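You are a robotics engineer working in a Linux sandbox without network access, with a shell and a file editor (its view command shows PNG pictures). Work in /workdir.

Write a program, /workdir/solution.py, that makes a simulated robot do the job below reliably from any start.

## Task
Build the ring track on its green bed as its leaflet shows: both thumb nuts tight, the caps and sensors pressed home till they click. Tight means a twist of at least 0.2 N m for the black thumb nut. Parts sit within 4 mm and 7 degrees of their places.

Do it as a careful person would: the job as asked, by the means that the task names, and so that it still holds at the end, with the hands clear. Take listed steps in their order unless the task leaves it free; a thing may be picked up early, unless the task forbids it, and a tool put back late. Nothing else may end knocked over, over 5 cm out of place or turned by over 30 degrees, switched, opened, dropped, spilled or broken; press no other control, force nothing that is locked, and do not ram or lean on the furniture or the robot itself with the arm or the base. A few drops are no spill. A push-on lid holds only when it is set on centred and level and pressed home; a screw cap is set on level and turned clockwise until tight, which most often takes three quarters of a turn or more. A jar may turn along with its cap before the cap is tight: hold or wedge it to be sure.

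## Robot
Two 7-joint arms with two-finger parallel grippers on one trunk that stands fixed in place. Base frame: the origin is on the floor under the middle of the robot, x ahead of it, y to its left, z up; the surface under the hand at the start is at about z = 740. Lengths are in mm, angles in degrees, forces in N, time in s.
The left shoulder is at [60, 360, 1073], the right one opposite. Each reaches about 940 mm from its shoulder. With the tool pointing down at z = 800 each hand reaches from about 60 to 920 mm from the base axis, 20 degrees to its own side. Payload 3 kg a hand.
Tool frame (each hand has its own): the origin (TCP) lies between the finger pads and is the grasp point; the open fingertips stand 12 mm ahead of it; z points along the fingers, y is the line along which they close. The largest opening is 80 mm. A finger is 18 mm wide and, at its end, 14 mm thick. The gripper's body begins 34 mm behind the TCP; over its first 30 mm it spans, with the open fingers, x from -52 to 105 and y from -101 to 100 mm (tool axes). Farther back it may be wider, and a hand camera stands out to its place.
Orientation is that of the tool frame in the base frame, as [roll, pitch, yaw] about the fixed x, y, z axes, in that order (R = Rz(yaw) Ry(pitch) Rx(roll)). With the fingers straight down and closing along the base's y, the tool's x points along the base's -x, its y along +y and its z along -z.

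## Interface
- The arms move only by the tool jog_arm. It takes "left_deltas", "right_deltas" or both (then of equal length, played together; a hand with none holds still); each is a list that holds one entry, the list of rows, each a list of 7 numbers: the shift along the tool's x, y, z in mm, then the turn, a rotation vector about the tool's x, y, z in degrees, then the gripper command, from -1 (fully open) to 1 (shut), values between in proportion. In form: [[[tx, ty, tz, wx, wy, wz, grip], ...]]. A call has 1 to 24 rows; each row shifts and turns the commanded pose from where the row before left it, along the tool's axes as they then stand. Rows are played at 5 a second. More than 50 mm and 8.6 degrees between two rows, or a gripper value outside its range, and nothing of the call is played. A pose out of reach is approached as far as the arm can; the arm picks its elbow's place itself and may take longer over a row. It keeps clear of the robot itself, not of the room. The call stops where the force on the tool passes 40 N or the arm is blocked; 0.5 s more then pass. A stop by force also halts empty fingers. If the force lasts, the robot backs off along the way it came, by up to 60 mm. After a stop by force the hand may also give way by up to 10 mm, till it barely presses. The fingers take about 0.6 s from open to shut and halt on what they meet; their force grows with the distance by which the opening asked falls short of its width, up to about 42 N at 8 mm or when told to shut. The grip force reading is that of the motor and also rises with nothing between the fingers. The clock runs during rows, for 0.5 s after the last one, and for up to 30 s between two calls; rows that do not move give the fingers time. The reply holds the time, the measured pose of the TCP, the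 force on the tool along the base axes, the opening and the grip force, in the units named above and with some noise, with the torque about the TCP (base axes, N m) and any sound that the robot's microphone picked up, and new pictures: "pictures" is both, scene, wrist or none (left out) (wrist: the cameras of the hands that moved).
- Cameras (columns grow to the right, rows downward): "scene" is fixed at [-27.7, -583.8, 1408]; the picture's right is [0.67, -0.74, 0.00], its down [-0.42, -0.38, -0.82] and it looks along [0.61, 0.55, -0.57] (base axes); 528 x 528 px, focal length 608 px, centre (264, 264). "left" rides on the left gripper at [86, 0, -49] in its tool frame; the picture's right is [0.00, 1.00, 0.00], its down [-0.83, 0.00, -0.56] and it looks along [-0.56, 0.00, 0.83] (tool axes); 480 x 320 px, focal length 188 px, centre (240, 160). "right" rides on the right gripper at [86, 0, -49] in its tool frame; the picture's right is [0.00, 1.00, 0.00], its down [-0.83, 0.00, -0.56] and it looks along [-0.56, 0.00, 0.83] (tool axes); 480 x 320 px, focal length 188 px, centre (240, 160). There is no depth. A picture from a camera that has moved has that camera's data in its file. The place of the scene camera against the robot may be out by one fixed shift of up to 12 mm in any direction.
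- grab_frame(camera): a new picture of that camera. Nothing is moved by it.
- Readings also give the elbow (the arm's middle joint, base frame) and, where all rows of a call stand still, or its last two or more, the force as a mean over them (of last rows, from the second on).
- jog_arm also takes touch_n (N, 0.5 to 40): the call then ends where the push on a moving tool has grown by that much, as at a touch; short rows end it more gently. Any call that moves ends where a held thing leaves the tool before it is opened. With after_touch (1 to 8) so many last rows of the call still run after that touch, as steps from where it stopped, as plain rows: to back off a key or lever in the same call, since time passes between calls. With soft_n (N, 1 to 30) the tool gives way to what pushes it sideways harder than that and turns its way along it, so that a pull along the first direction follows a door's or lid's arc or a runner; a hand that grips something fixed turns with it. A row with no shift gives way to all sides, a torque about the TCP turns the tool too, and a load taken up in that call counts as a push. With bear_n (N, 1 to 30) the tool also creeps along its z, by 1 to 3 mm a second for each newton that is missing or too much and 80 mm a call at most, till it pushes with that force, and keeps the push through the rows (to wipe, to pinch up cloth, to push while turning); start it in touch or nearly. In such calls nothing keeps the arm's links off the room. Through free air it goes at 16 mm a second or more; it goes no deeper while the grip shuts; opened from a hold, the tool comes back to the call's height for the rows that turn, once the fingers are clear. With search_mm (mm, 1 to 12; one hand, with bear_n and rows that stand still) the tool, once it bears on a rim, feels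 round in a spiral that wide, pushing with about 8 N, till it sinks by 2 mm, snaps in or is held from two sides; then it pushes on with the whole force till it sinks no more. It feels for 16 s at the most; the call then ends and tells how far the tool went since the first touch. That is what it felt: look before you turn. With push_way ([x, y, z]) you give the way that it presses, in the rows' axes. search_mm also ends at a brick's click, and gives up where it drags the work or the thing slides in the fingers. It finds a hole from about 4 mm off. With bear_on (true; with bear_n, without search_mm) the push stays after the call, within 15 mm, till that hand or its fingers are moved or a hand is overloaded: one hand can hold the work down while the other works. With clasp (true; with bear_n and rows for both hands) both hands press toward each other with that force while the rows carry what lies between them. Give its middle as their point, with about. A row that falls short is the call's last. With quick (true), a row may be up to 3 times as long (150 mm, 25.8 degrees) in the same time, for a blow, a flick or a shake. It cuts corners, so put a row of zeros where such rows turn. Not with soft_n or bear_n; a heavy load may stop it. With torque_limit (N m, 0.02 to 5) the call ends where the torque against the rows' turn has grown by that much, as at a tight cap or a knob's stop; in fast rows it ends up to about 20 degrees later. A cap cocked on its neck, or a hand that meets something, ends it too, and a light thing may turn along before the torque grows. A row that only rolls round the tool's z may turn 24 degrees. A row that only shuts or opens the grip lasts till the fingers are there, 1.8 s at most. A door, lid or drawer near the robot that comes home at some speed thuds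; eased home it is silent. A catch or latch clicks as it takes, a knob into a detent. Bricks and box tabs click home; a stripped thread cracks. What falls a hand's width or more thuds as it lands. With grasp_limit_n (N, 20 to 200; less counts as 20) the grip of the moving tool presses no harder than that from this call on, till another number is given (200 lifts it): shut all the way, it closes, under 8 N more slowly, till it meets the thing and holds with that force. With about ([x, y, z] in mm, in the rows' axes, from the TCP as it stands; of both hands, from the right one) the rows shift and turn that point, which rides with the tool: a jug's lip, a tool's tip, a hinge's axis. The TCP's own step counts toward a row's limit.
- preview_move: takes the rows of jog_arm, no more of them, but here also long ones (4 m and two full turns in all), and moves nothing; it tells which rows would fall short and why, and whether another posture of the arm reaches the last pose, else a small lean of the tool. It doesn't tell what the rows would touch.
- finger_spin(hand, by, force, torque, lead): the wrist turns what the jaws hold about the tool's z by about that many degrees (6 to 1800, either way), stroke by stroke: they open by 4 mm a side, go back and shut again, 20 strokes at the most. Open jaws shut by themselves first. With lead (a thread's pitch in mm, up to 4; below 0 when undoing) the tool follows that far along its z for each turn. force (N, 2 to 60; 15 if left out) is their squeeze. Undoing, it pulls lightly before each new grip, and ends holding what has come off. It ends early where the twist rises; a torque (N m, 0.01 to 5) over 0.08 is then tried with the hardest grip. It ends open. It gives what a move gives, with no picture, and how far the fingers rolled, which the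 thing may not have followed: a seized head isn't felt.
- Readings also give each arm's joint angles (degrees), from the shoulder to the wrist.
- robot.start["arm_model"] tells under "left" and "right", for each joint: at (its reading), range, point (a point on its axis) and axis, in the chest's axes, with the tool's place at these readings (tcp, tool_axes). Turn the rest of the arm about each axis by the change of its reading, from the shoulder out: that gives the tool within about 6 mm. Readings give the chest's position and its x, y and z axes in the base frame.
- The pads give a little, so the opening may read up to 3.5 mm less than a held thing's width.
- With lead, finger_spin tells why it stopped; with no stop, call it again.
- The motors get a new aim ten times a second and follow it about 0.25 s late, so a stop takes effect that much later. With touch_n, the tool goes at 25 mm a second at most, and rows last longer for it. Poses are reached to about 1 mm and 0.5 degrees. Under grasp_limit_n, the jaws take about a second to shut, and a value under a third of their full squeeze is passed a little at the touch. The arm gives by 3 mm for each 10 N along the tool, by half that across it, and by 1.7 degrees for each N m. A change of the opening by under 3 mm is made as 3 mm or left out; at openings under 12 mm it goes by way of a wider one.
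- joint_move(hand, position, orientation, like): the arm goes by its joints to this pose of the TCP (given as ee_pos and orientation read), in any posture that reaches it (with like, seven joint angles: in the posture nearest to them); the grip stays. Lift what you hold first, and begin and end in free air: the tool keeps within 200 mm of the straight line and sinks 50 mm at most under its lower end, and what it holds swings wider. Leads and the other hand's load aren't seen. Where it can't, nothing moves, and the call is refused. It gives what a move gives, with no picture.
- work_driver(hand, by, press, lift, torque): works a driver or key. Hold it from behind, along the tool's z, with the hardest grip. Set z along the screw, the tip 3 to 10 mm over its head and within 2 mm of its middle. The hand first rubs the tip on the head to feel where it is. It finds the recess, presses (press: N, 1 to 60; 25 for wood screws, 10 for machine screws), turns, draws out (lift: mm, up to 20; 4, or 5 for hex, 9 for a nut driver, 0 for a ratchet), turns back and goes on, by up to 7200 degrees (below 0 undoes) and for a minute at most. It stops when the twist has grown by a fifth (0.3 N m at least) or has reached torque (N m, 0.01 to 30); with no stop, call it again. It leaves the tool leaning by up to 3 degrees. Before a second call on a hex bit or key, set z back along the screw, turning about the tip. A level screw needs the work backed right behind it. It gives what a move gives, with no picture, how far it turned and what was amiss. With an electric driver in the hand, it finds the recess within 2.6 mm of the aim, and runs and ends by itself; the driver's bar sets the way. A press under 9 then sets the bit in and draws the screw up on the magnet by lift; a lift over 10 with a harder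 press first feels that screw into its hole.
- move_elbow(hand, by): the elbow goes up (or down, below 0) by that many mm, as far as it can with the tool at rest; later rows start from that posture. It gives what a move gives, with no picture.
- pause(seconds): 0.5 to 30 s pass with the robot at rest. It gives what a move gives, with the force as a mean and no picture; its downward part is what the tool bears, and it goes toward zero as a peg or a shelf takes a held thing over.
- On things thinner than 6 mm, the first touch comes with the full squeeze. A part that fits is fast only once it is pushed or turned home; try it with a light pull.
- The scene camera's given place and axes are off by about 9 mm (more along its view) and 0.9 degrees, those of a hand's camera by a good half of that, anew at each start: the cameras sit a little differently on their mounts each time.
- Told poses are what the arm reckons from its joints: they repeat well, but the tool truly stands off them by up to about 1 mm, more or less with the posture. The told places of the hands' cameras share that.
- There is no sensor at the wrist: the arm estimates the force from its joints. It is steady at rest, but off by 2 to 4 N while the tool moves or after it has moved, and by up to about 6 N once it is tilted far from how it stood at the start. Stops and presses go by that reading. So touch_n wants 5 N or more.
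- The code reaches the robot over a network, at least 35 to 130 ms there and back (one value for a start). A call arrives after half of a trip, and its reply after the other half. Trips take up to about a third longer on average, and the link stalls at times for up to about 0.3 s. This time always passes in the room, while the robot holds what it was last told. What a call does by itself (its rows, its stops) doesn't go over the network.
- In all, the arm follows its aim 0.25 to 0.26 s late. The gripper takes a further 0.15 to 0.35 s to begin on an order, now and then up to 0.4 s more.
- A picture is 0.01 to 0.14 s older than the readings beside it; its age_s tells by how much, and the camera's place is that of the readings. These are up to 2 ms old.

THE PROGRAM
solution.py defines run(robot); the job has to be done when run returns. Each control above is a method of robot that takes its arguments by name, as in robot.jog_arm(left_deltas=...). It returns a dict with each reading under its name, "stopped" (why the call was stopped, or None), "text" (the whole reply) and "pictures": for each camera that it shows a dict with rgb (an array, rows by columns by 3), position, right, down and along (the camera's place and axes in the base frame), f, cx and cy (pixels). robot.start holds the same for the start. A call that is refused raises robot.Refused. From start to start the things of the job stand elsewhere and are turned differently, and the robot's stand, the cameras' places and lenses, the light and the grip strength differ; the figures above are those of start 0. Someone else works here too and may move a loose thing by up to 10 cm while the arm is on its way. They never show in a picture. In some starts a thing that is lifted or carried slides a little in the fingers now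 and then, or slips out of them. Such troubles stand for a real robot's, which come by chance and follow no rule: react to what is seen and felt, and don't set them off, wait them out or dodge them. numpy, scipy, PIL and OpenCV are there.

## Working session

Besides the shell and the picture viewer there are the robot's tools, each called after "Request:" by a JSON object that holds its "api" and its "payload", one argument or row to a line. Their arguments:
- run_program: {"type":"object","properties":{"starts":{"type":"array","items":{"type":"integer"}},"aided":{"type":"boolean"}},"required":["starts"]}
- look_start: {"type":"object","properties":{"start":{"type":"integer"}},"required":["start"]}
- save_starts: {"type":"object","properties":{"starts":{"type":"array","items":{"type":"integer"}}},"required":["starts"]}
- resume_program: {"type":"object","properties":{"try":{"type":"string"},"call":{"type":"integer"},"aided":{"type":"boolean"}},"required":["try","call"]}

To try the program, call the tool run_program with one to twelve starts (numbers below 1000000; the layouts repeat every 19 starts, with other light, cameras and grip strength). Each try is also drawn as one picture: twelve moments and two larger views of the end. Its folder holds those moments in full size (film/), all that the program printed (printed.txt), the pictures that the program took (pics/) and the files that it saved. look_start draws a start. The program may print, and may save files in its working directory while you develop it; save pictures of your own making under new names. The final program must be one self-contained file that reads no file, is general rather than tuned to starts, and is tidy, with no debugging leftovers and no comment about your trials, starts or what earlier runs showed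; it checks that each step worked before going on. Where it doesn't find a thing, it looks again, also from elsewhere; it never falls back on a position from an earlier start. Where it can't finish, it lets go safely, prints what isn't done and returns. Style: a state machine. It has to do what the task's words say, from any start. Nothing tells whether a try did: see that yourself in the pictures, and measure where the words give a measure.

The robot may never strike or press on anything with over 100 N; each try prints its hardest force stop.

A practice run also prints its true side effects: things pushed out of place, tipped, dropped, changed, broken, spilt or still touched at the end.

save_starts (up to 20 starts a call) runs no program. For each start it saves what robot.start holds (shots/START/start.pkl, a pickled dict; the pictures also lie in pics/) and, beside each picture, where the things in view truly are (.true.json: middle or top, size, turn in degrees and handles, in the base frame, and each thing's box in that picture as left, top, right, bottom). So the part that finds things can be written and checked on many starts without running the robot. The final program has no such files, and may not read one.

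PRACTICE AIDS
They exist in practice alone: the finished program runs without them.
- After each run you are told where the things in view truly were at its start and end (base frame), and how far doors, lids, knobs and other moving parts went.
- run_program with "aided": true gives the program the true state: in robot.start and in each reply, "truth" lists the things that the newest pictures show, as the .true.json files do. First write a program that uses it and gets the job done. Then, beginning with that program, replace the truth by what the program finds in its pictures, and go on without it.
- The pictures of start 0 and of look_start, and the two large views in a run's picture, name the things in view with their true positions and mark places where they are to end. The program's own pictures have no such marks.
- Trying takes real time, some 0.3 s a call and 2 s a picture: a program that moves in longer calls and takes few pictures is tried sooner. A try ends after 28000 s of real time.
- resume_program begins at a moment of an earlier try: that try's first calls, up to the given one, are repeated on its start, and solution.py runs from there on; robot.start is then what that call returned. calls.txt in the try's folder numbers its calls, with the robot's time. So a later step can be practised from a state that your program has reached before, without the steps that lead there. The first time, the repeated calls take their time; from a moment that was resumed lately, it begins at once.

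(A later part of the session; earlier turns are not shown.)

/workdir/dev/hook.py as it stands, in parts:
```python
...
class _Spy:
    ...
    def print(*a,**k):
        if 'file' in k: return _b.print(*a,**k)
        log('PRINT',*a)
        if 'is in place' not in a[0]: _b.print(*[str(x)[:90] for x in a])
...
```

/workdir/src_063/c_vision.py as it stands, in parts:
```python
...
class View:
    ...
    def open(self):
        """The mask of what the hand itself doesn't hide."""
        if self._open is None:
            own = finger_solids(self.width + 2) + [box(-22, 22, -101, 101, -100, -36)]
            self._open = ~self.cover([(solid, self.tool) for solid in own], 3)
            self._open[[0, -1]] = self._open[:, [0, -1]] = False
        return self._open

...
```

```bash
cd /workdir && cat src/z_machine.py
```

```text
# ----------------------------------------------------------------------------------------------
# The state machine
# ----------------------------------------------------------------------------------------------

NUT_TORQUES = (0.33, 0.33, 0.33, 0.33, 0.33, 0.33, 0.28, 0.28, 0.25, 0.25)
NUT_THREAD = 7.6
NUT_PITCH = 1.25
SNAP_FORCES = (15, 23, 30)
MOST_TRIES = 14
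BED_VIEWS = [(0, -20, 200, 0, 0), (0, -55, 125, 0, -18), (20, 0, 130, 50, 0), (0, 10, 140, 0, 18),
             (0, 0, 130, -80, 0)]
SURVEY_POINTS = [(-70, 80), (-220, 50), (-220, -170), (-70, -170), (80, -170), (230, -170),
                 (380, -170), (380, 60), (230, 60), (80, 80)]


class State(enum.Enum):
    """Each value names the Builder's method that does the state's work and returns the next."""
    FIND_BED = "find_bed"
    CALIBRATE = "calibrate"
    SURVEY = "survey"
    CHOOSE = "choose"
    SEARCH = "search"
    APPROACH = "approach"
    DRAG = "drag"
    GRASP = "grasp"
    LOOSEN = "loosen"
    LIFT = "lift"
    CARRY = "carry"
    TURN_OVER = "turn_over"
    SET_DOWN = "set_down"
    INSERT = "insert"
    PRESS = "press"
    PRESS_AGAIN = "press_again"
    TIGHTEN = "tighten"
    CHECK = "check"
    RECOVER = "recover"
    FINISH = "finish"
    END = None


class Stuck(Exception):
    """The job can't be brought any farther."""


class Builder:
    def __init__(self, robot):
        self.troubles = (Blocked, robot.Refused, ValueError, cv2.error)
        self.arms = [Arm(robot, "left"), Arm(robot, "right")]
        self.steps = leaflet_steps()
        self.world = self.planner = self.plan = None
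        self.final_move = False
        self.lost_at = []
        self.tries = collections.Counter()

    def run(self):
        state = State.FIND_BED
        while state is not State.END:
            try:
                state = getattr(self, state.value)()
            except self.troubles as trouble:
                print(f"{state.value}: {trouble}")
                state = State.RECOVER
            except Stuck as trouble:
                print(f"Giving up: {trouble}")
                state = State.FINISH

    # --- helpers ---

    @property
    def step(self):
        return next((step for step in self.steps if not step.done), None)

    @property
    def needed(self):
        return collections.Counter(step.kind.name for step in self.steps if not step.done)

    @property
    def missing(self):
        return [name for name, count in self.needed.items() if len(self.world.stock(KINDS[name])) < count]

    @property
    def popped(self):
        """Whether a part of an earlier step has come unlatched."""
        return sum(arm.clicks for arm in self.arms) < sum(step.done and step.snaps for step in self.steps)

    def attempt(self, what, most=MOST_TRIES):
        """Count a try at something within the present step; returns how many went before."""
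        self.tries[self.step, what] += 1
        if self.tries[self.step, what] > most:
            raise Stuck(f"too many tries to {what}")
        return self.tries[self.step, what] - 1

    def use(self, arm):
        """Park the other arm, and bring this one into a good posture."""
        for other in self.arms:
            if other is not arm and not other.parked:
                self.straighten(other)
                self.park(other)
        self.arm = arm
        self.straighten(arm)
        return arm

    def park(self, arm):
        self.travel(arm, shift(300, 430 * arm.outward, 1030) @ DOWN)
        arm.parked = True

    def straighten(self, arm):
        if arm.twisted:
            with contextlib.suppress(OutOfReach):
                self.travel(arm, shift(300, 230 * arm.outward, 1060) @ DOWN)
            if arm.pose[0, 3] < 380 and arm.pose[2, 3] > 1000:
                arm.unwind()

    def travel(self, arm, goal, opening=None):
        """Go round everything to the goal; an empty hand opens that far once it has risen."""
        if not self.world:
            arm.move(goal)
            return
        load, opening = [self.plan.thing] if arm.holding else [], opening or arm.opening
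        solids = self.plan.loaded_hand if load else hand_solids(round(max(arm.width, opening)))
        corners = self.world.obstacles(*load).route(arm, arm.aim, goal, solids)
        if not corners:
            arm.out_of_reach.append(goal)
            raise OutOfReach(f"the {arm.side} arm has no clear way")
        if opening > arm.opening:
            arm.move(corners.pop(0))
        arm.opening = opening
        arm.move(*corners)

    def look_at(self, points, yaw=0):
        """Pictures from above these points of the table (in the bed's frame)."""
        views, obstacles = [], self.world.obstacles()
        for x, y in points:
            options = []
            for inward, back, arm in itertools.product((0, 60, 120, 180), (0, 60, 120), self.arms):
                spot = carry(self.world.bed, (x - inward * np.sign(x), y - back, 180))
                tool = shift(*spot) @ turn(z=yaw) @ shift(x=30) @ DOWN
                options.append(((inward + back) / 20 + arm.parked + arm.strain(tool), (arm, tool)))
            best = cheapest(options, lambda option: 20 * obstacles.crowding(option[1], OPEN), 40)
            if best:
                arm, tool = best[1]
                self.use(arm)
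                with contextlib.suppress(OutOfReach):
                    self.travel(arm, tool, OPEN)
                views.append(arm.look())
        return views

    def lose(self, *things):
        """These things aren't where they were thought to be."""
        self.lost_at += [carry(inv(self.world.bed), thing.middle)[:2] for thing in things]
        self.world.loose = [thing for thing in self.world.loose if thing not in things]
        return State.SEARCH

    def off_place(self, pose):
        """Where the planned thing, with that pose, is from the present step's place."""
        return (carry(pose, self.plan.thing.kind.shape.middle)
                - carry(self.arm.bed @ self.step.place, self.step.kind.shape.middle))

    def let_go(self):
        """Open a little and draw back the way the hand came."""
        arm = self.arm
        if arm.opening == 0:
            arm.open(arm.width + 9)
        arm.move(shift(*40 * arm.bed[:3, :3] @ self.plan.way) @ arm.aim)

    def measure_grip(self, doubt=0.04):
        """Look at how the part sits in the fingers now. Returns the picture and how sure that is."""
        plan, view = self.plan, self.arm.look()
        if not self.arm.holding:
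            raise Blocked(f"the {plan.thing.kind.name} slipped out")
        finder, doubt = self.world.finder([view], plan.thing), doubt + 0.08 * plan.edge_on
        sure, held = finder.in_hand(plan.thing.kind, inv(plan.grip), inv(plan.first_grip), doubt)
        plan.grip = inv(held)
        return view, sure

    # --- getting to know the bench ---

    def find_bed(self):
        shift_x = (0, 120, -60)[self.attempt("find the bed", 3)]
        views = []
        for arm in self.arms:
            arm.move(shift(300 + shift_x, 200 * arm.outward, 1080) @ DOWN)
            views.append(arm.look())
            learn_table_tone(views[-1:], shift(z=TABLE_Z), (450, -250), (750, 250))
        bed = find_bed(views)
        for arm in self.arms:
            arm.bed = bed
        return State.FIND_BED if bed is None else State.CALIBRATE

    def calibrate(self):
        for arm in reversed(self.arms):
            side, views = self.use(arm).outward, []
            inward = unit((arm.shoulder - arm.bed[:3, 3]) * (1, 1, 0))
            for x, y, z, yaw, lean in BED_VIEWS:
                tool = shift(*carry(arm.bed, (x * side, y, z))) @ turn(z=yaw * side) @ DOWN @ turn(y=lean)
                back = min(range(0, 241, 20), key=lambda by: by / 50 + arm.strain(shift(*by * inward) @ tool))
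                with contextlib.suppress(OutOfReach):
                    arm.move(shift(*back * inward) @ tool)
                views.append(arm.look())
            arm.move(views[0].tool)
            learn_table_tone(views, arm.bed, (-200, -150), (200, 130))
            bed = find_bed(views)
            mount, bed, share = calibrate(views, arm.bed if bed is None else bed)
            if share < 0.45:
                return State.FIND_BED
            arm.camera.mount, arm.bed = mount, bed
        if gap(*(arm.bed for arm in self.arms))[0] > 4:
            return State.FIND_BED
        self.world = World(self.arm.bed)
        self.planner = Planner(self.world, self.arms, self.steps)
        return State.SURVEY

    def survey(self):
        views = self.look_at(SURVEY_POINTS, (0, 20, -20, 0)[self.attempt("survey the bench", 4)])
        if not self.world.find_fixtures(views):
            return State.SURVEY
        self.world.find_parts(views, self.needed, strayed=False, enough=0.45)
        self.world.find_clutter(views)
        return State.SEARCH if self.missing else State.CHOOSE

    def search(self):
        """Look round where things were lost, or else over the whole bench, each time turned anew."""
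        world, step, nearby, rounds = self.world, self.step, bool(self.lost_at), 0
        if nearby:
            self.attempt("find a part again", 30)
            x, y = self.lost_at[-1]
            views = self.look_at([(x - 60, y - 50), (x + 60, y - 50), (x, y + 40)])
            self.lost_at.pop()
        else:
            rounds = self.attempt("find the missing parts", 5)
            views = self.look_at(SURVEY_POINTS, (25, -25, 50, -50, 0)[rounds])
        self.lose(*world.moved(views, 0.85 if nearby else 0.3))
        world.find_at(views, step.kind, [world.bed @ step.place], self.needed[step.kind.name], strayed=True)
        world.find_parts(views, self.needed, strayed=True, enough=0.5 - 0.03 * rounds)
        world.find_clutter(views)
        if not self.missing:
            self.lost_at = []
        return State.SEARCH if self.missing and (nearby or self.lost_at) else State.CHOOSE

    # --- deciding what to move ---

    def choose(self):
        step = self.step
        if self.popped:
            return State.PRESS_AGAIN
        if step is None:
            return State.FINISH
        if not self.world.stock(step.kind):
            return State.SEARCH
        early = self.attempt(f"plan for the {step.name}", 60) < 20
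        room = early and self.planner.make_room(step)
        direct = not room and self.planner.place(step)
        self.plan, self.final_move = room or direct or self.planner.prepare(step), bool(direct)
        if not self.plan:
            if self.attempt(f"find a way to take the {step.name}", 3) != 1:
                return self.lose(*self.world.stock(step.kind))
            self.world.clutter = []
            for arm in self.arms:
                arm.out_of_reach = []
            return State.CHOOSE
        self.use(self.plan.arm)
        return State.APPROACH if self.within_reach(self.plan) else State.CHOOSE

    def hover_height(self):
        return self.step.travel + 20 if self.final_move else 30

    def within_reach(self, plan):
        """Ask the arm whether it can go all the way; what it can't is barred from later plans."""
        arm, above = plan.arm, shift(z=75) @ plan.pick
        there = self.world.obstacles().route(arm, arm.aim, above, hand_solids(plan.opening))
        if not there or not arm.reaches(there + [plan.pick]):
            arm.out_of_reach.append(plan.pick)
            return False
        onward = self.world.obstacles(plan.thing).route(
            arm, shift(z=35) @ plan.pick, plan.place(self.hover_height()), plan.loaded_hand)
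        if not onward or not arm.reaches(there + [plan.pick] + onward + [plan.place()]):
            arm.out_of_reach.append(plan.place())
            return False
        return True

    # --- moving a part ---

    def approach(self):
        """Come down over the part, and see that it and its neighbours are still there.

        Where these close looks have twice been gainsaid by wider ones, the fingers decide."""
        arm, plan, thing, views = self.arm, self.plan, self.plan.thing, []
        wary = self.attempt("come down on a part", 15) % 3 < 2
        self.travel(arm, shift(z=75) @ plan.pick, plan.opening)
        for height in (75, 30):
            arm.move(shift(z=height) @ plan.pick)
            views.append(arm.look())
            finder, before, expected = self.world.finder(views, thing), thing.pose, plan.pick
            spread = EDGE_ON if plan.edge_on else self.world.spread_of(thing)
            sure, pose = finder.follow(thing.kind, thing.pose, spread)
            if thing.strayed and len(views) > 1:
                spot = shift(*thing.middle[:2], thing.corners[:, 2].min()) @ turn(z=heading(pose[:3, 0]))
                other = finder.settle_anyhow(thing.kind, spot)
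                sure, pose = other if other[0] > sure + 0.03 else (sure, pose)
                thing.strayed = False
            if sure > 0.35 and finder.refine(views[-1:], thing.kind, pose, spread, (2, 1.5))[0] > 0.17:
                thing.pose = pose
            elif wary:
                return self.lose(thing)
            moved = wary and self.world.moved(views[-1:])
            if moved:
                return self.lose(*moved)
            if (angle_between(before[2, :3], thing.pose[2, :3]) > 8 or gap(expected, plan.pick)[1] > 30
                    or self.world.obstacles(thing).clearance(hand_solids(plan.opening), plan.pick) < 0):
                return State.CHOOSE
        del self.tries[self.step, "come down on a part"]
        return State.DRAG if plan.drags else State.GRASP

    def drag(self):
        arm, plan = self.arm, self.plan
        self.attempt("drag a part", 8)
        arm.feel([shift(z=15) @ plan.pick, shift(z=-8) @ plan.pick], 2, touch_n=6)
        arm.bear(7, -UP, 24, (plan.place() - plan.pick)[:3, 3] * (1, 1, 0))
        arm.move(shift(z=40) @ arm.aim)
        plan.thing.pose = self.world.bed @ plan.goal
        return self.lose(plan.thing)

    def grasp(self):
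        arm, plan = self.arm, self.plan
        self.attempt("take a part", 30)
        flat = plan.thing.flat
        arm.feel([shift(z=20) @ plan.pick, shift(z=-5 * flat) @ plan.pick], 2 if flat else 4,
                 touch_n=6 if flat else 10)
        if gap(arm.pose, plan.pick)[0] < 5 + 2 * flat:
            arm.open(0)
            if arm.holding and abs(arm.width - plan.width) < 4 + abs(plan.skew) / 5:
                on_stud = self.step.threaded and norm(self.off_place(plan.thing.pose)[:2]) < 4
                return State.LOOSEN if on_stud and self.final_move else State.LIFT
            arm.open(plan.opening)
        arm.move(shift(z=50) @ arm.aim)
        return self.lose(plan.thing)

    def lift(self):
        """Lift the part; one that is part way on is drawn off the way it goes on."""
        arm, step, by = self.arm, self.step, 35 * UP
        if norm(self.off_place(self.plan.thing.pose)) < 20:
            by = (step.travel + 10) * arm.bed[:3, :3] @ step.way
        arm.move(shift(*by) @ arm.aim)
        return State.CARRY

    def carry(self):
        """Bring the part over its goal; where it has slid too far for that, lay it down."""
        arm, plan = self.arm, self.plan
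        unseen = self.measure_grip()[1] < 0.3 and not plan.edge_on
        if plan.thing.face_down:
            return State.TURN_OVER
        if unseen and self.attempt("see the held part", 30) == 0 or not self.grip_suits():
            return self.put_aside()
        self.travel(arm, plan.place(self.hover_height()))
        return State.INSERT if self.final_move else State.SET_DOWN

    def turn_over(self):
        """Pass the part to the other hand, which takes it from its upper face and lays it down."""
        self.attempt("turn a part over", 6)
        giving, (meeting, taking) = self.plan, self.planner.hand_over(self.plan)
        self.travel(giving.arm, meeting @ giving.grip)
        self.measure_grip()
        taking.thing.pose = giving.arm.pose @ inv(giving.grip)
        self.travel(taking.arm, taking.pick @ shift(z=-70), OPEN)
        if not taking.arm.feel([taking.pick], 2, touch_n=10):
            taking.arm.open(taking.width + 8)
            taking.arm.open(0)
        self.plan, empty = (taking, giving.arm) if taking.arm.holding else (giving, taking.arm)
        self.arm = self.plan.arm
        empty.open(OPEN)
        empty.feel([empty.aim @ shift(z=-70)], 5)
        self.park(empty)
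        return self.put_aside()

    def grip_suits(self):
        """Whether the part can go to its goal as it now sits in the fingers."""
        plan, tool = self.plan, self.plan.place()
        if self.final_move and self.step.threaded:
            if norm(plan.grip[:2, 3]) > 1.5 or norm(lean_of(tool)) > 3:
                return False
        obstacles = self.world.obstacles(plan.thing)
        return (self.arm.strain(tool) < math.inf
                and obstacles.clearance(hand_solids(round(plan.width)), tool) > -1)

    def put_aside(self):
        """Carry the held part to a free spot, to take it anew from there."""
        self.attempt("put a part aside")
        plan = self.planner.lay_down(self.plan)
        if plan:
            self.plan, self.final_move = plan, False
        self.travel(self.arm, self.plan.place(self.hover_height()))
        return State.INSERT if self.final_move else State.SET_DOWN

    def set_down(self):
        arm, plan = self.arm, self.plan
        self.measure_grip()
        arm.feel([plan.place(20), plan.place(-8)], 2, touch_n=6)
        plan.thing.pose = self.world.bed @ plan.goal
        self.let_go()
        return self.lose(plan.thing)

    # --- fitting a part ---

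    def aim_at_base(self, view):
        """The tool's pose with the part at its place, by where the picture shows what it sits on."""
        plan, base = self.plan, self.world.named(self.step.base)
        held = Thing(plan.thing.kind, view.tool @ inv(plan.grip))
        expected = self.arm.bed @ inv(self.world.bed) @ base.pose
        finder = self.world.finder([view], base, plan.thing, more=[held])
        sure, pose = finder.refine([view], base.kind, expected, IN_PLACE, (3, 2, 1.5))
        trusted = sure > 0.45 and gap(pose, expected)[0] < 3
        return pose @ inv(expected) @ plan.place() if trusted else plan.place()

    def insert(self):
        """Line the part up, lower it by feel, and see that it has gone on before letting go."""
        arm, plan, step = self.arm, self.plan, self.step
        self.measure_grip()
        if self.attempt(f"fit the {step.name}") % 3 == 2 or not self.grip_suits():
            return self.put_aside()
        arm.move(plan.place(step.travel + 7))
        seat = self.aim_at_base(self.measure_grip()[0])
        out = arm.bed[:3, :3] @ step.way
        rest = NUT_THREAD if step.threaded else 0

        def height():
            return (arm.pose[:3, 3] - seat[:3, 3]) @ out - rest

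        arm.felt_home = False
        arm.feel([shift(*(step.travel + 3) * out) @ seat, shift(*(rest - 3) * out) @ seat], 2, touch_n=6)
        if height() > 3:
            arm.bear(8, -out, min(24, 5 + int(height() / 3)))
        if height() > (1.3 if rest else 3.5):
            arm.bear(10, -out, search_mm=1.5 if rest else 3)
        if step.snaps and height() < 5:
            self.press_home(step)
        if not arm.felt_home:
            self.measure_grip(0.25 if abs(height()) < 3 else 0.04)
            if norm(self.off_place(arm.pose @ inv(plan.grip))) > rest + np.clip(step.travel - 12, 4.5, 10):
                arm.move(shift(*(self.hover_height() - height()) * out) @ arm.aim)
                return State.CARRY if self.measure_grip()[1] > 0.4 or plan.edge_on else self.put_aside()
        if rest:
            return State.TIGHTEN
        self.let_go()
        return State.PRESS if step.snaps and not arm.felt_home else State.CHECK

    def press_home(self, step):
        """Press ever harder till it clicks; a last short shove goes beyond the force that can be asked.

        Then ease off, so that the arm doesn't spring back with the part still in its fingers."""
        arm, way = self.arm, self.arm.bed[:3, :3] @ step.push
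        for force in SNAP_FORCES:
            if not arm.felt_home:
                arm.bear(force, way, 8)
        if not arm.felt_home:
            arm.feel([shift(*2 * way) @ arm.aim], 0.4)
        arm.bear(5, way, 8)

    def press_on(self, step, thing, arms):
        """Press a cap home with the shut fingertips, or a sensor, which they would cock, in a new grip."""
        thing.pose = self.world.bed @ step.place
        if step.kind.name == "cap":
            plan, opening, depth = self.planner.touch(thing, arms, [UPRIGHT]), 0, 4
        else:
            picker = Picker(thing, arms, self.world.obstacles(thing))
            plan, opening, depth = picker.plan(step.goals, exact=True), 24, 0
        if plan:
            arm = self.use(plan.arm)
            arm.open(opening)
            self.travel(arm, plan.place(40))
            touched = arm.feel([plan.place(25), plan.place(-depth)], 2, touch_n=6)
            arm.open(0)
            if touched or arm.holding:
                self.press_home(step)
            arm.open(opening)
            arm.move(plan.place(50))

    def press(self):
        """A part may slide in the grip before it clicks, or pop out as it is let go."""
        self.press_on(self.step, self.plan.thing, [self.arm])
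        return State.CHECK

    def press_again(self):
        """Press on the parts that had clicked in, the latest first, till the popped one clicks again."""
        self.attempt("press a popped part home", 2)
        for step in reversed(self.steps):
            if step.done and step.snaps and self.popped:
                for arm in self.arms:
                    arm.felt_home = False
                self.press_on(step, self.world.fitted(step), self.arms)
        return State.CHOOSE

    def tighten(self):
        """Run the nut down the whole of its thread, till a fresh twist turns it no farther."""
        arm, thread_left = self.arm, NUT_THREAD
        for torque in NUT_TORQUES:
            stop = arm.spin(by=1800, force=40, torque=torque, lead=NUT_PITCH)
            rolled = arm.reply["fingers rolled"]
            thread_left -= rolled / 360 * NUT_PITCH
            arm.felt_home = "torque asked for" in stop and rolled < 15 and thread_left < 2.5
            if arm.felt_home and thread_left < 0.5:
                break
        self.let_go()
        return State.CHECK

    def loosen(self):
        """Take a nut that didn't go home off its stud again."""
        self.attempt(f"undo the {self.step.name}", 10)
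        self.arm.spin(by=-1800, force=40, torque=1, lead=-NUT_PITCH)
        return State.LIFT if self.arm.holding else State.LOOSEN

    def check(self):
        """See that the part sits at its place, with the hand clear."""
        arm, step, thing = self.arm, self.step, self.plan.thing
        views = [arm.look()]
        arm.move(shift(z=25) @ arm.aim)
        if self.world.obstacles(thing).clearance(hand_solids(60), arm.aim) > 4:
            arm.open(60)
        views.append(arm.look())
        goal = arm.bed @ self.plan.goal
        sure, pose = self.world.finder(views, thing).refine(views, step.kind, goal, SEATED)
        if self.plan.edge_on:
            views = self.look_at([(step.place[0, 3] + aside, -30) for aside in (-60, 80)])
            finder = self.world.finder(views, thing)
            sure_askew, askew = finder.lean(step.kind, pose)
            if sure_askew > finder.refine(views, step.kind, pose, SEATED)[0] + 0.05:
                pose = askew
        thing.pose = self.world.bed @ step.place
        seen_home = sure > 0.35 and np.less(gap(pose, goal), (3.5, 6)).all()
        if not (arm.felt_home if step.snaps or step.threaded else seen_home):
            return self.lose(thing)
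        print(f"The {step.name} is in place.")
        self.world.loose.remove(thing)
        self.world.fast.append(thing)
        step.done = True
        for each in self.arms:
            each.felt_home, each.out_of_reach = False, []
        return State.CHOOSE

    # --- trouble, and the end ---

    def recover(self):
        arm = self.arm
        self.attempt("get past a stop")
        if not self.world:
            return State.FIND_BED
        if not self.world.named("rack"):
            return State.SURVEY
        if arm.opening == 0 and self.plan.thing in self.world.loose:
            arm.open(0)
            if not arm.holding:
                self.plan.thing.pose = arm.pose @ inv(self.plan.grip)
                self.lose(self.plan.thing)
                arm.open(20)
        arm.move(shift(z=20) @ arm.aim)
        return State.CARRY if arm.holding else State.SEARCH if self.lost_at else State.CHOOSE

    def finish(self):
        """Lay down what is still held, take the hand clear of the work, and tell how things stand."""
        arm = self.arm
        with contextlib.suppress(*self.troubles):
            aside = arm.holding and self.planner.lay_down(self.plan)
            if aside:
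                self.plan = aside
                self.travel(arm, aside.place(30))
        with contextlib.suppress(*self.troubles):
            if arm.holding:
                arm.feel([shift(z=-200) @ arm.aim], 4, touch_n=6)
                self.let_go()
            if self.world:
                self.look_at([(0, -170)])
        undone = [step.name for step in self.steps if not step.done]
        undone += ["a cap or sensor that has popped out"] * self.popped
        print("Not done: " + ", ".join(undone) if undone else "The ring track is built.")
        return State.END


def run(robot):
    Builder(robot).run()
```

```bash
cd /workdir && cat src/d_finder.py; cat src/h_world.py
```

```text
# How far a part's pose may be out: shifts and turns along level axes that head the way it does.
ON_LEVEL = (4, 4, 0.3, 0.2, 0.2, 12)
EDGE_ON = (3, 0.1, 0.4, 0.2, 4, 2)
NEAR_SEAT = (3, 2, 0.4, 1, 4, 2)
ASKEW = (4, 4, 4, 10, 10, 12)
SEATED = (2, 2, 3, 1, 1, 1)
IN_PLACE = (0.6, 0.6, 0.1, 0.05, 0.05, 0.2)


class Finder:
    """Finds parts in a few pictures. known are the things that may hide them or look like them."""

    def __init__(self, views, known):
        self.views, self.known = views, known
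        self._evidence, self._hidden = {}, {}

    def evidence(self, view, paint):
        """Each pixel's word for (1) or against (-1) that paint; 0 where it can't tell."""
        if view not in self._hidden:
            self._hidden[view] = view.cover(bodies_of(self.known), 1)
        if (view, paint) not in self._evidence:
            alike = [pair for pair in bodies_of(self.known) if pair[0].paint in ALIKE.get(paint, ())
                     or pair[0].paint in (paint, None)]
            word = view.paint(paint) - (1 - view.paint(paint)) * (0.4 + 0.6 * view.paint("table"))
            word[~view.open | view.cover(alike, 1) | (self._hidden[view] & (word < 0))] = 0
            self._evidence[view, paint] = word
        return self._evidence[view, paint]

    def match(self, view, kind, pose, reach):
        """The word for a part at each shift of up to reach pixels, the most that it could be
        without a shift, and the part's area."""
        to_camera, eye = inv(view.pose) @ pose, carry(inv(pose), view.pose[:3, 3])
        solids = [s for s in kind.shape.solids if not s.mark or s.normals[-1] @ eye > s.offsets[-1]]
        solids.sort(key=lambda s: (s.mark, -abs(round(s.middle[2]) - eye[2]), -norm(s.middle - eye)))
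        outlines = [view.outline(solid, to_camera) for solid in solids]
        low = np.clip(np.vstack(outlines).min(0) - 6, 0, view.size - 2).astype(int)
        high = np.clip(np.vstack(outlines).max(0) + 7, low + 1, view.size).astype(int)
        paints = sorted({solid.paint for solid in solids})
        labels = np.zeros((high - low)[::-1], np.uint8)
        for solid, outline in zip(solids, outlines):
            cv2.fillConvexPoly(labels, np.round((outline - low) * 16).astype(np.int32),
                               paints.index(solid.paint) + 1, shift=4)
        rim = (cv2.dilate(labels, np.ones((7, 7), np.uint8)) > 0) & (labels == 0)
        total, most = 0, 0
        for index, paint in enumerate(paints):
            window = np.pad(self.evidence(view, paint), reach)[low[1]:high[1] + 2 * reach,
                                                               low[0]:high[0] + 2 * reach]
            mask = labels == index + 1
            total = total + cv2.matchTemplate(window, mask.astype(np.float32), cv2.TM_CCORR)
            most += np.count_nonzero(window[reach:, reach:][:mask.shape[0], :mask.shape[1]][mask])
            if paint == kind.paint:
                total -= cv2.matchTemplate(np.maximum(window, 0), rim.astype(np.float32), cv2.TM_CCORR)
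        return total, most, np.count_nonzero(labels)

    def best_views(self, kind, pose, count):
        """The nearest and steepest views of those that show most of a part."""
        worth = []
        for view in self.views:
            _, most, area = self.match(view, kind, pose, 0)
            pixels = view.project(carry(pose, kind.shape.corners))
            framed = ((pixels > 0) & (pixels < view.size)).all(1).mean()
            sight = view.pose[:3, 3] - pose[:3, 3]
            worth.append((framed + 0.1) * (most / (area + 1) * sight[2] / (sight @ sight)) ** 2)
        order = np.argsort(worth)[::-1][:count]
        return [self.views[i] for i in order if worth[i] >= 0.1 * max(worth)]

    def likeness(self, views, kind, pose):
        total, most, area = np.sum([(t.item(), m, a) for t, m, a in
                                    (self.match(view, kind, pose, 0) for view in views)], 0)
        return total / (0.7 * most + 0.3 * area + 20)

    def misses(self, thing, plainly):
        """Whether good looks at a thing's place speak that plainly against it; 1 is bare table."""
        views = [view for view in self.views if norm(view.pose[:3, 3] - thing.middle) < 300]
        sums = np.array([(t.item(), m, a) for t, m, a in
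                         (self.match(view, thing.kind, thing.pose, 0) for view in views)
                         if m > max(0.8 * a, 100)]).reshape(-1, 3).sum(0)
        return sums[0] < -plainly * sums[1]

    def slide(self, view, kind, pose, millimetres):
        """Shift a part on its level to where the picture shows it best."""
        middle = carry(pose, kind.shape.middle)
        reach = math.ceil(millimetres * view.focal / norm(middle - view.pose[:3, 3]))
        _, best, _, where = cv2.minMaxLoc(self.match(view, kind, pose, reach)[0])
        moved = view.ground(view.project(middle) + where - reach, middle[2])
        return best, shift(*(moved - middle)) @ pose

    def screens(self, point):
        """The known bodies that may hide a part at that point."""
        return bodies_of(thing for thing in self.known if thing.kind.paint
                         and norm(thing.middle - point) < thing.kind.shape.radius + 100)

    def refine(self, views, kind, pose, spread=ON_LEVEL, reaches=(4, 3, 2, 1.5)):
        """Lay a part on its edges. Returns how sure, and where."""
        middle = shift(*carry(pose, kind.shape.middle)) @ turn(z=heading(pose[:3, 0]))

        def at(x):
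            return middle @ nudge(x) @ inv(middle) @ pose

        x, share = fit_edges([(view, kind.shape) for view in views],
                             lambda x: [inv(view.pose) @ at(x) for view in views],
                             spread, reaches, self.screens(middle[:3, 3]))
        return (share + self.likeness(views, kind, at(x))) / 2, at(x)

    def follow(self, kind, pose, spread):
        """Find a part again near that pose. Returns how sure, and where."""
        views, most = self.best_views(kind, pose, 3), 2 * np.array(spread[:3])
        axes = turn(z=heading(pose[:3, 0]))[:3, :3]
        by = (self.slide(views[0], kind, pose, most.max())[1] - pose)[:3, 3] @ axes
        slid = shift(*axes @ np.clip(by, -most, most)) @ pose
        return max((self.refine(views, kind, start, spread) for start in (pose, slid)), key=by_first)

    def in_hand(self, kind, held, taken, doubt):
        """A part's pose on the tool, after how sure that is. It was last held so, and first taken
        so; that it has sunk, slid or swung since has to be surer by doubt."""
        view, to_camera = self.views[0], inv(self.views[0].camera.mount)
        screens = self.screens(carry(view.tool @ held, kind.shape.middle))
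        down = unit(-view.tool[2, :3] * (1, 0, 1))

        def edge_length(pose):
            return view.edge_points(kind.shape, to_camera @ pose, screens)[3].sum() + 1

        def looks(pose):
            return self.likeness([view], kind, view.tool @ pose)

        def refined(start, cost=0.0):
            x, share = fit_edges([(view, kind.shape)], lambda x: [to_camera @ slip(*x) @ start],
                                 (2, 0.6, 1.5, 0.5, 0.5, 0.5), (4, 3, 2, 1.5), screens)
            pose = slip(*x) @ start
            share *= min(edge_length(pose) / edge_length(held), 1)
            return (2 * share + max(looks(pose), 0)) / 3 - cost, pose

        def slip(sink, slide, swing, across=0.0, roll=0.0, twist=0.0):
            by = sink * down + slide * np.cross((0, 1, 0), down) + (0, across, 0)
            return shift(*by) @ turn(roll, swing, twist)

        starts = [(slip(sink, slide, swing) @ held, abs(slide) / 40 + abs(swing) / 400)
                  for sink in (-5, -2.5, 0, 2.5, 5, 7.5, 10) for slide in (-4, 0, 4)
                  for swing in (-24, -15, -7, 0, 7, 15, 24)]
        starts.sort(key=lambda start: start[1] - looks(start[0]))
        sure, pose = max(refined(held), refined(taken), key=by_first)
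        other = max((refined(*start) for start in starts[:6]), key=by_first)
        if other[0] > max(sure + doubt, 0.38):
            return other
        return sure, pose if sure > 0.35 else held

    def spots(self, kind, grid):
        """Places on the grid's level where the pictures show that kind's paint."""
        lying = kind.lying(np.eye(4), kind.ways_up[0])
        corners = carry(lying, np.vstack([solid.corners for solid in kind.shape.solids
                                          if solid.paint == kind.paint]))
        words = [self.evidence(view, kind.paint) for view in self.views]
        shares = grid.gather(self.views, [np.maximum(word, 0) for word in words],
                             0.7 * corners[:, 2].max(), [word != 0 for word in words])
        if kind.long:
            score, spot = grid.best_rectangle(shares, *np.ptp(corners, axis=0)[:2], range(0, 180, 3))
            return [spot] if score > 0.2 else []
        blobs = blur(shares, 5 / grid.cell) - 0.7 * blur(shares, 25 / grid.cell)
        peaks = (blobs > 0.15) & (blobs == ndimage.maximum_filter(blobs, int(30 / grid.cell)))
        cells = sorted(np.argwhere(peaks), key=lambda cell: -blobs[tuple(cell)])
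        return [grid.place(column, row) for row, column in cells[:12]]

    def settle(self, kind, spot, ways_up):
        """The likeliest pose of such a part near the spot, after how sure that is."""
        best = (-1.0, None)
        for way_up in ways_up:
            level = [twin for twin in kind.twins if (way_up @ twin @ inv(way_up))[2, 2] > 0.999]
            doubts = [0] if way_up is kind.ways_up[0] else range(-18, 19, 6)
            yaws = np.add.outer((0, 180), doubts).flat if kind.long else range(0, 360 // len(level), 15)
            poses = [kind.lying(spot @ turn(z=yaw), way_up) for yaw in yaws]
            views = self.best_views(kind, poses[0], 3)
            tries = [self.slide(views[0], kind, pose, min(0.7 * kind.shape.radius, 24)) for pose in poses]
            tries.sort(key=by_first, reverse=True)
            for _, pose in tries[:2]:
                if self.likeness(views, kind, pose) > 0.1:
                    best = max(best, self.refine(views, kind, pose), key=by_first)
        return best

    def climb(self, views, kind, pose):
        """Shift and tip a part for as long as that makes it cover its paint better."""
        best = self.likeness(views, kind, pose)
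        sight = unit(carry(pose, kind.shape.middle) - views[0].pose[:3, 3])
        for size in (6, 6, 6, 3, 3, 1.5):
            angle = min(math.degrees(1.5 * size / kind.shape.radius), 4 * size)
            middle = shift(*kind.shape.middle)
            for sign, axis in itertools.product((1, -1), np.vstack([sight, np.eye(3)])):
                for other in (shift(*sign * size * axis) @ pose,
                              pose @ middle @ turn(*sign * angle * axis) @ inv(middle)):
                    best, pose = max((best, pose), (self.likeness(views, kind, other), other), key=by_first)
        return pose

    def lean(self, kind, pose):
        """The likeliest pose of a part that leans on something near that one, after how sure that is."""
        views = self.best_views(kind, pose, 3)
        sure, pose = self.refine(views, kind, self.climb(views, kind, pose), ASKEW, (5, 4, 3, 2, 1.5))
        leaning = Thing(kind, pose)
        stands = propped(leaning, self.known, 3) and leaning.corners[:, 2].min() > TABLE_Z - 5
        return sure - 0.05 if stands else -1.0, pose

    def settle_anyhow(self, kind, spot):
        """Like settle, for a part that may lie any way up, or lean on something."""
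        level = sorted((self.settle(kind, spot, [way_up]) for way_up in kind.ways_up), key=by_first)
        askew = [self.lean(kind, pose) for _, pose in level[-2:]
                 if pose is not None and propped(Thing(kind, pose), self.known, 12)]
        return max(level[-1:] + askew, key=by_first)

    def find(self, kinds, grids, strayed, enough):
        """The parts of these kinds that lie on the grids' levels, the surest first."""
        guesses, found = [], []
        for kind, grid in itertools.product(kinds, grids):
            for spot in self.spots(kind, grid):
                lying = Thing(kind, kind.lying(spot, kind.ways_up[0]))
                if not strayed:
                    guesses.append((*self.settle(kind, spot, kind.ways_up[:1]), kind))
                elif grid is grids[0] or propped(lying, self.known, 5):
                    guesses.append((*self.settle_anyhow(kind, spot), kind))
        for sure, pose, kind in sorted(guesses, key=by_first, reverse=True):
            thing = Thing(kind, pose, strayed)
            if sure > enough and not any(overlap(thing, other) for other in found + self.known):
                found.append(thing)
        return found


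def propped(thing, others, distance):
    """Whether a thing comes that near to one of the others."""
    points = carry(thing.pose, thing.kind.shape.points[::2])
    return any(solid.distance(carry(inv(pose), points)).min() < distance
               for solid, pose in bodies_of(other for other in others if norm(other.middle - thing.middle)
                                            < other.kind.shape.radius + thing.kind.shape.radius + distance))


def overlap(a, b):
    """Whether two things can't both be where they are."""
    core = np.vstack([share * solid.points[::3] + (1 - share) * solid.middle
                      for solid in a.kind.shape.bodies for share in (0, 0.7)
                      if solid.paint == a.kind.paint])
    core = carry(inv(b.pose) @ a.pose, core)
    return (any(solid.distance(core).min() < -3 * a.kind.plate for solid in b.kind.shape.bodies)
            or a.kind is b.kind and norm(a.middle - b.middle) < 15)


def find_leaflet(views, bed):
    """The leaflet's pose, from the foot of the patch of table that it hides."""
    grid = Grid(bed, (-350, 40), (350, 300), 2)
    hidden = 1.0 - grid.shows(views, "table")
    x, y = np.meshgrid(np.arange(-230, 231, 2.0), np.arange(-60, 61, 2.0))
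    best = (0.0, None)
    for yaw in range(-8, 9):
        along, back, _ = carry(turn(z=-yaw), np.stack([x, y, 0 * x], -1)).T
        inside = (np.abs(along) < 210) & (back > 0) & (back < 20)
        rim = (np.abs(along) < 226) & (back > -16) & (back < 20) & ~inside
        kernel = (inside / inside.sum() - rim / rim.sum()).T
        _, score, _, cell = cv2.minMaxLoc(cv2.filter2D(hidden, -1, kernel))
        best = max(best, (score, grid.place(*cell, yaw)), key=by_first)
    return best[1] if best[0] > 0.3 else None


# ----------------------------------------------------------------------------------------------
# What is known of the bench
# ----------------------------------------------------------------------------------------------

LEVELS = (0, 10, 21, 32, 46, 60, 103, 113, 122)


class World:
    """The things that stand fast, the tape on the bench, the loose parts, the clutter that belongs
    to no step, and the room that is kept for a hand."""

    def __init__(self, bed):
        self.bed, self.table = bed, bed[2, 3]
        self.fast = [Thing(KINDS["bed"], bed), Thing(KINDS["surrounds"], bed)]
        self.tape, self.loose, self.clutter, self.kept = [], [], [], []

    def things(self, *without):
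        return [thing for thing in self.fast + self.loose if thing not in without]

    def named(self, name):
        return next((thing for thing in self.fast if thing.kind.name == name), None)

    def fitted(self, step):
        return min(self.fast, key=lambda thing: gap(thing.pose, self.bed @ step.place))

    def stock(self, kind):
        return [thing for thing in self.loose if thing.kind is kind]

    def obstacles(self, *without, more=()):
        return Obstacles(self.things(*without) + self.clutter + list(more), self.table)

    def finder(self, views, *without, more=()):
        return Finder(views, self.things(*without) + self.tape + list(more))

    def grid(self, height=0.0):
        return Grid(self.bed @ shift(z=height), BENCH_LOW, BENCH_HIGH, 3)

    def on_bench(self, thing):
        return (carry(inv(self.bed), thing.corners)[:, :2] > BENCH_LOW).all()

    def spread_of(self, thing):
        """How far a loose thing's pose may be out."""
        level = min(thing.kind.tilt_between(way_up, thing.pose) for way_up in thing.kind.ways_up) < 2
        return ON_LEVEL if level and thing.corners[:, 2].min() < self.table + 2 else ASKEW

    def find_fixtures(self, views):
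        """Find the tape, the leaflet and the rack; tell whether the last two are there."""
        grid = self.grid()
        stripe = np.median(grid.gather(views, [view.paint("yellow") for view in views], 0), 0) > 0.4
        if stripe.any():
            self.tape = [Thing(KINDS["tape"], self.bed @ shift(np.median(grid.x[0, stripe]), grid.y.mean()))]
        finder, rack = self.finder(views), KINDS["rack"]
        racks = [finder.settle(rack, spot, rack.ways_up) for spot in finder.spots(rack, grid)]
        leaflet = find_leaflet(views, self.bed)
        if leaflet is None or not racks or racks[0][0] < 0.3:
            return False

        def springs_in(pose):
            return sum(finder.follow(KINDS["spring"], pose @ slot, NEAR_SEAT)[0] for slot in RACK_SLOTS[:2])

        way_round = max((racks[0][1] @ spin for spin in spins(180)), key=springs_in)
        self.fast += [Thing(KINDS["leaflet"], leaflet), Thing(rack, way_round)]
        return True

    def moved(self, views, plainly=0.85):
        """The loose things whose places these pictures show without them."""
        return [thing for thing in self.loose if self.finder(views, thing).misses(thing, plainly)]

    def find_at(self, views, kind, places, count, strayed):
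        """Look for parts at these poses, or strayed ones askew there, till there are that many."""
        for place in places:
            taken = any(overlap(Thing(kind, place), thing) for thing in self.things() if thing.kind is kind)
            if len(self.stock(kind)) < count and not taken:
                finder = self.finder(views)
                sure, pose = finder.follow(kind, place, NEAR_SEAT)
                if strayed:
                    sure, pose = max((sure, pose), finder.lean(kind, pose), key=by_first)
                if sure > (0.5 if strayed else 0.33) and gap(pose, place)[0] < 10:
                    self.loose.append(Thing(kind, pose, strayed and gap(pose, place)[1] > 10))

    def find_parts(self, views, needed, strayed, enough):
        """Look for parts till there are as many of each kind as needed says."""
        slots = [self.named("rack").pose @ slot for slot in RACK_SLOTS]
        self.find_at(views, KINDS["spring"], slots, needed["spring"], strayed)
        grids = [self.grid(height) for height in (LEVELS if strayed else LEVELS[:1])]
        for names in (("carrier", "chute", "rail", "coil", "spring"),
                      ("weight", "cap", "nut", "stop", "sensor")):
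            kinds = [KINDS[name] for name in names if len(self.stock(KINDS[name])) < needed[name]]
            if any(kind.paint == "dark" for kind in kinds):
                kinds.append(KINDS["roller"])
            for thing in self.finder(views).find(kinds, grids, strayed, enough):
                if len(self.stock(thing.kind)) < needed[thing.kind.name]:
                    self.loose.append(thing)

    def find_clutter(self, views):
        """Take whatever else covers the table in these pictures for something to keep clear of."""
        grid = self.grid()
        points = grid.points(0)
        known = bodies_of(self.things() + self.tape)
        looks = sum(read((view.open & ~view.cover(known, 4)).astype(np.float32), view.project(points))
                    * (norm(points - view.pose[:3, 3], axis=-1) < 340) for view in views)
        covered = ndimage.binary_opening((looks > 1.5) & ~grid.shows(views, "table"), np.ones((3, 3)))
        seen = points[looks > 1.5]
        self.clutter = [thing for thing in self.clutter
                        if not (norm(seen[:, :2] - thing.middle[:2], axis=1) < 30).any()]
        labels, count = ndimage.label(covered)
        for index in range(1, count + 1):
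            (x, y), size, yaw = cv2.minAreaRect(points[labels == index][:, :2].astype(np.float32))
            shape = Shape([block(size[0] + 8, size[1] + 8, 0, 22)])
            self.clutter.append(Thing(fixture("clutter", shape), shift(x, y, self.table) @ turn(z=yaw)))

    def free_spots(self, thing):
        """Places before the bed, in its frame, with room to lay a thing down; the best first."""
        room = 30 if thing.kind.long else thing.kind.shape.radius
        others = [solid.moved(inv(self.bed) @ pose)
                  for solid, pose in bodies_of(self.things(thing) + self.clutter + self.kept)]
        points = Grid(np.eye(4), (-250, -180), (340, 20), 10).points(10).reshape(-1, 3)
        free = np.min([solid.distance(points) for solid in others], 0) - room
        here = carry(inv(self.bed), thing.middle)
        worth = np.minimum(free, 70) - 0.05 * norm(points - here, axis=1) - 0.03 * np.abs(points[:, 0])
        worth -= 0.5 * np.maximum(400 - carry(self.bed, points)[:, 0], 0)
        spots = []
        for index in np.argsort(-worth):
            if free[index] > 10 and all(norm(points[index] - other) > 70 for other in spots):
                spots.append(points[index])
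        return [shift(x, y) for x, y, _ in spots[:8]]

    def rests(self, thing, spot, way_up):
        """The turned spots, in the bed's frame, on which a thing fits when it lies that way up."""
        obstacles, kind = self.obstacles(thing), thing.kind
        level = sum((way_up @ twin @ inv(way_up))[2, 2] > 0.999 for twin in kind.twins)
        for yaw in range(0, 360 // level, 30):
            laid = Thing(kind, self.bed @ kind.lying(spot @ turn(z=yaw), way_up))
            if self.on_bench(laid) and obstacles.clearance(kind.shape.bodies, laid.pose) >= 10:
                yield spot @ turn(z=yaw)
```

```bash
cd /workdir && cat dev/off.py; cat bd; cat build.py; ls dev; grep -n "sensor" src/b_models.py
```

```text
import os; os.environ['OMP_NUM_THREADS']='1'; os.environ['OPENBLAS_NUM_THREADS']='1'
import glob,pickle,sys,time,json
for f in sorted(glob.glob('/workdir/src/[a-y]_*.py')): exec(compile(open(f).read(),f,'exec'))
sys.path.insert(0,'/workdir'); os.chdir('/workdir')
from tr import truth
np.set_printoptions(suppress=True,linewidth=170,precision=2)
MOUNT=np.eye(4); MOUNT[:3,:3]=Rotation.from_euler('xyz',[-34.2,0,90],degrees=True).as_matrix(); MOUNT[:3,3]=[86,0,-49]
def loadview(f,cam):
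    p=pickle.load(open(f,'rb')); T=np.eye(4); T[:3,:3]=p['tR']; T[:3,3]=p['tp']; v=View(p,cam,T,p['w']); v.name=f.split('/')[-1][:-4]; v.truth=p.get('truth'); return v
def true_bed(s):
    sp=max([t for t in truth(s%19) if t['name']=='leaf spring'],key=lambda t:t['centre'][0]); return shift(sp['centre'][0]+22,sp['centre'][1]+180,740)@turn(z=-90)
def draw(v,items,sc=3,crop=True,gamma=.75,pad=8,label=None):
    im=(255*(v.rgb[:,:,::-1]/255.)**gamma).astype(np.uint8); im=cv2.resize(im,None,fx=sc,fy=sc,interpolation=cv2.INTER_CUBIC); U=[np.zeros((0,2))]
    for shape,T in items:
        i,u,n,w=v.edge_points(shape,inv(v.pose)@T); U.append(u)
        for q in (u+.5)*sc-.5: cv2.circle(im,tuple((q*16).astype(int)),8,(255,0,255),-1,cv2.LINE_AA,4)
    U=np.vstack(U)
    if crop and len(U):
        a=(np.maximum(U.min(0)-pad,0)*sc).astype(int); b=((U.max(0)+pad)*sc).astype(int); im=im[a[1]:b[1],a[0]:b[0]]
    im=np.ascontiguousarray(im[::-1,::-1]); cv2.putText(im,v.name if label is None else label,(3,12),0,.45,(0,0,255),1)
    return im
def sheet(name,ims,W=1700):
    rows=[];cur=[]
    for im in ims:
        if cur and sum(c.shape[1] for c in cur)+im.shape[1]>W: rows.append(cur);cur=[]
        cur.append(im[:,:W])
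    rows.append(cur); out=[]
    W=max(sum(c.shape[1] for c in r) for r in rows)
    for r in rows:
        h=max(c.shape[0] for c in r); r=np.hstack([cv2.copyMakeBorder(c,0,h-c.shape[0],0,0,0) for c in r]); out.append(cv2.copyMakeBorder(r,0,0,0,W-r.shape[1],0))
    cv2.imwrite(f'/workdir/v/{name}.png',np.vstack(out))
NAMES={'balance weight':'WEIGHT','black thumb nut':'NUT','cover rail':'RAIL','end stop':'STOP','magnet coil':'COIL','ring chute':'CHUTE','track carrier':'CARRIER','weight cap':'CAP','leaf spring':'SPRING','ring sensor':'SENSOR'}
def load006(s,pats=('s?_*','k?0')):
    cal=pickle.load(open('/workdir/dev/cal006.pkl','rb')); cams={k:Camera(cal[s,k][0],cal[s,k][2]) for k in 'lr'}
    fs=[f for p in pats for f in glob.glob(f'/workdir/runs/006_start{s}/{p}.pkl')]
    V=[loadview(f,cams[f.split('/')[-1][1]]) for f in sorted(fs)]
    return V,cal[s,'r'][1]
def rv(run,n):
    f=glob.glob(f'/workdir/runs/*{run}/v{n}.pkl'); f=sorted(f)[-1]; p=pickle.load(open(f,'rb')); return loadview(f,Camera(p['mount'],p['tone']))
def six(T): return np.r_[T[:3,3],turn_of(T)]
class _R: pass
def load_state(run,call=None):
    fs=sorted(glob.glob(f'/workdir/runs/{run}/state*.pkl'),key=lambda f:int(re.findall(r'\d+',f)[-1]))
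    f=[f for f in fs if call is None or int(re.findall(r'\d+',f)[-1])<=call][-1]; st=pickle.load(open(f,'rb'))
    r=_R(); r.start=pickle.load(open('shots/0/start.pkl','rb')); arms=[Arm(r,'left'),Arm(r,'right')]; w=World(st['bed']); steps=leaflet_steps()
    w.fast=[Thing(KINDS[k],T) for k,T in st['fast']]; w.loose=[Thing(KINDS[k],T) for k,T in st['loose']]
    w.clutter=[Thing(fixture('clutter',Shape([block(s[0],s[1],0,22)])),T) for s,T in st['clutter']]
    for i,a in enumerate(arms): a.bed=st['beds'][i]; a.camera=Camera(*st['cams'][i]); a.aim=st['aims'][i]; a.parked=st['parked'][i]
    w.tape=[Thing(KINDS['tape'],w.bed@shift(363,43))]
    for t,f in zip(w.loose,st.get('strayed',[])): t.strayed=f
    for s,d in zip(steps,st['done']): s.done=d
    return w,arms,steps,Planner(w,arms,steps)
#!/bin/bash
# dev build: ./bd [resume=RUN:CALL] [until=left_nut] [drop=0.3] [kinds=nut,cap]
cd /workdir; python build.py dev/hook.py
python - "$@" <<'PY'
import sys
c={}
for a in sys.argv[1:]:
    k,v=a.split('=')
    c[k]={'resume':lambda v:'/workdir/runs/%s/state%s.pkl'%tuple(v.split(':')),'drop':float,'nopress':int,'pop':int,'tilt':int,'kinds':lambda v:v.split(','),'until':lambda v:v.replace('_',' ')}[k](v)
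open('solution.py','a').write(f'_CFG.update({c})\n')
PY
import sys,glob
# usage: build.py [extra files...]   (final: no arguments)
pat='src/[a-y]_*.py' if any('exp' in a for a in sys.argv[1:]) else 'src/*.py'
s=''.join(open(f).read() for f in sorted(glob.glob(pat))+sys.argv[1:]).rstrip()+'\n'
compile(s,'solution.py','exec'); open('solution.py','w').write(s); print(len(s.split('\n')),'lines')
ba.py
base.py
brief.py
cal006.pkl
exp1.py
exp2.py
fitcore.py
fits.py
grasps.py
heights.py
hook.py
joints.py
jumps.py
lint.py
m1.py
off.py
poses006.pkl
rec.py
slides.py
slips.py
snaps.py
t2.py
t3.py
t_cal.py
t_chain.py
t_col.py
t_ends.py
t_find.py
t_hand.py
t_inhand.py
t_last.py
t_over.py
t_pick.py
t_plan.py
t_rack.py
t_rack2.py
t_search.py
t_spring.py
t_survey.py
tones006.pkl
where.py
worlds006.pkl
175:    Kind("sensor", SENSOR, "orange", spins(15), [ON_SIDE, UPRIGHT],
```

```bash
cd /workdir && python - <<'E'
from PIL import Image
import glob
fs=sorted(glob.glob('runs/063_start224/pics/*.png'))
print(len(fs))
fs=[f for f in fs if int(f.split('/')[-1][:3])>=560]
print([f.split('/')[-1] for f in fs][:40])
from PIL import ImageDraw
sel=fs[:30]
W=Image.new('RGB',(6*320,5*213))
for i,f in enumerate(sel):
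    im=Image.open(f).convert('RGB').resize((320,213))
    ImageDraw.Draw(im).text((2,2),f.split('/')[-1],fill=(255,255,0))
    W.paste(im,((i%6)*320,(i//6)*213))
W.save('/tmp/m224.png')
E
```

```text
250
['561_right.png', '563_right.png', '568_right.png', '570_right.png', '574_right.png', '576_right.png', '582_right.png', '584_right.png', '586_right.png', '591_right.png', '593_right.png', '597_right.png', '600_right.png', '602_right.png', '608_right.png', '611_right.png', '621_right.png', '624_right.png', '626_right.png', '628_right.png', '631_left.png', '633_left.png', '635_left.png', '637_left.png', '639_left.png', '642_right.png', '644_right.png', '646_right.png', '648_right.png', '650_right.png', '654_left.png', '656_left.png', '658_left.png', '660_left.png', '662_left.png', '665_right.png', '667_right.png', '669_right.png', '671_right.png', '673_right.png']
```

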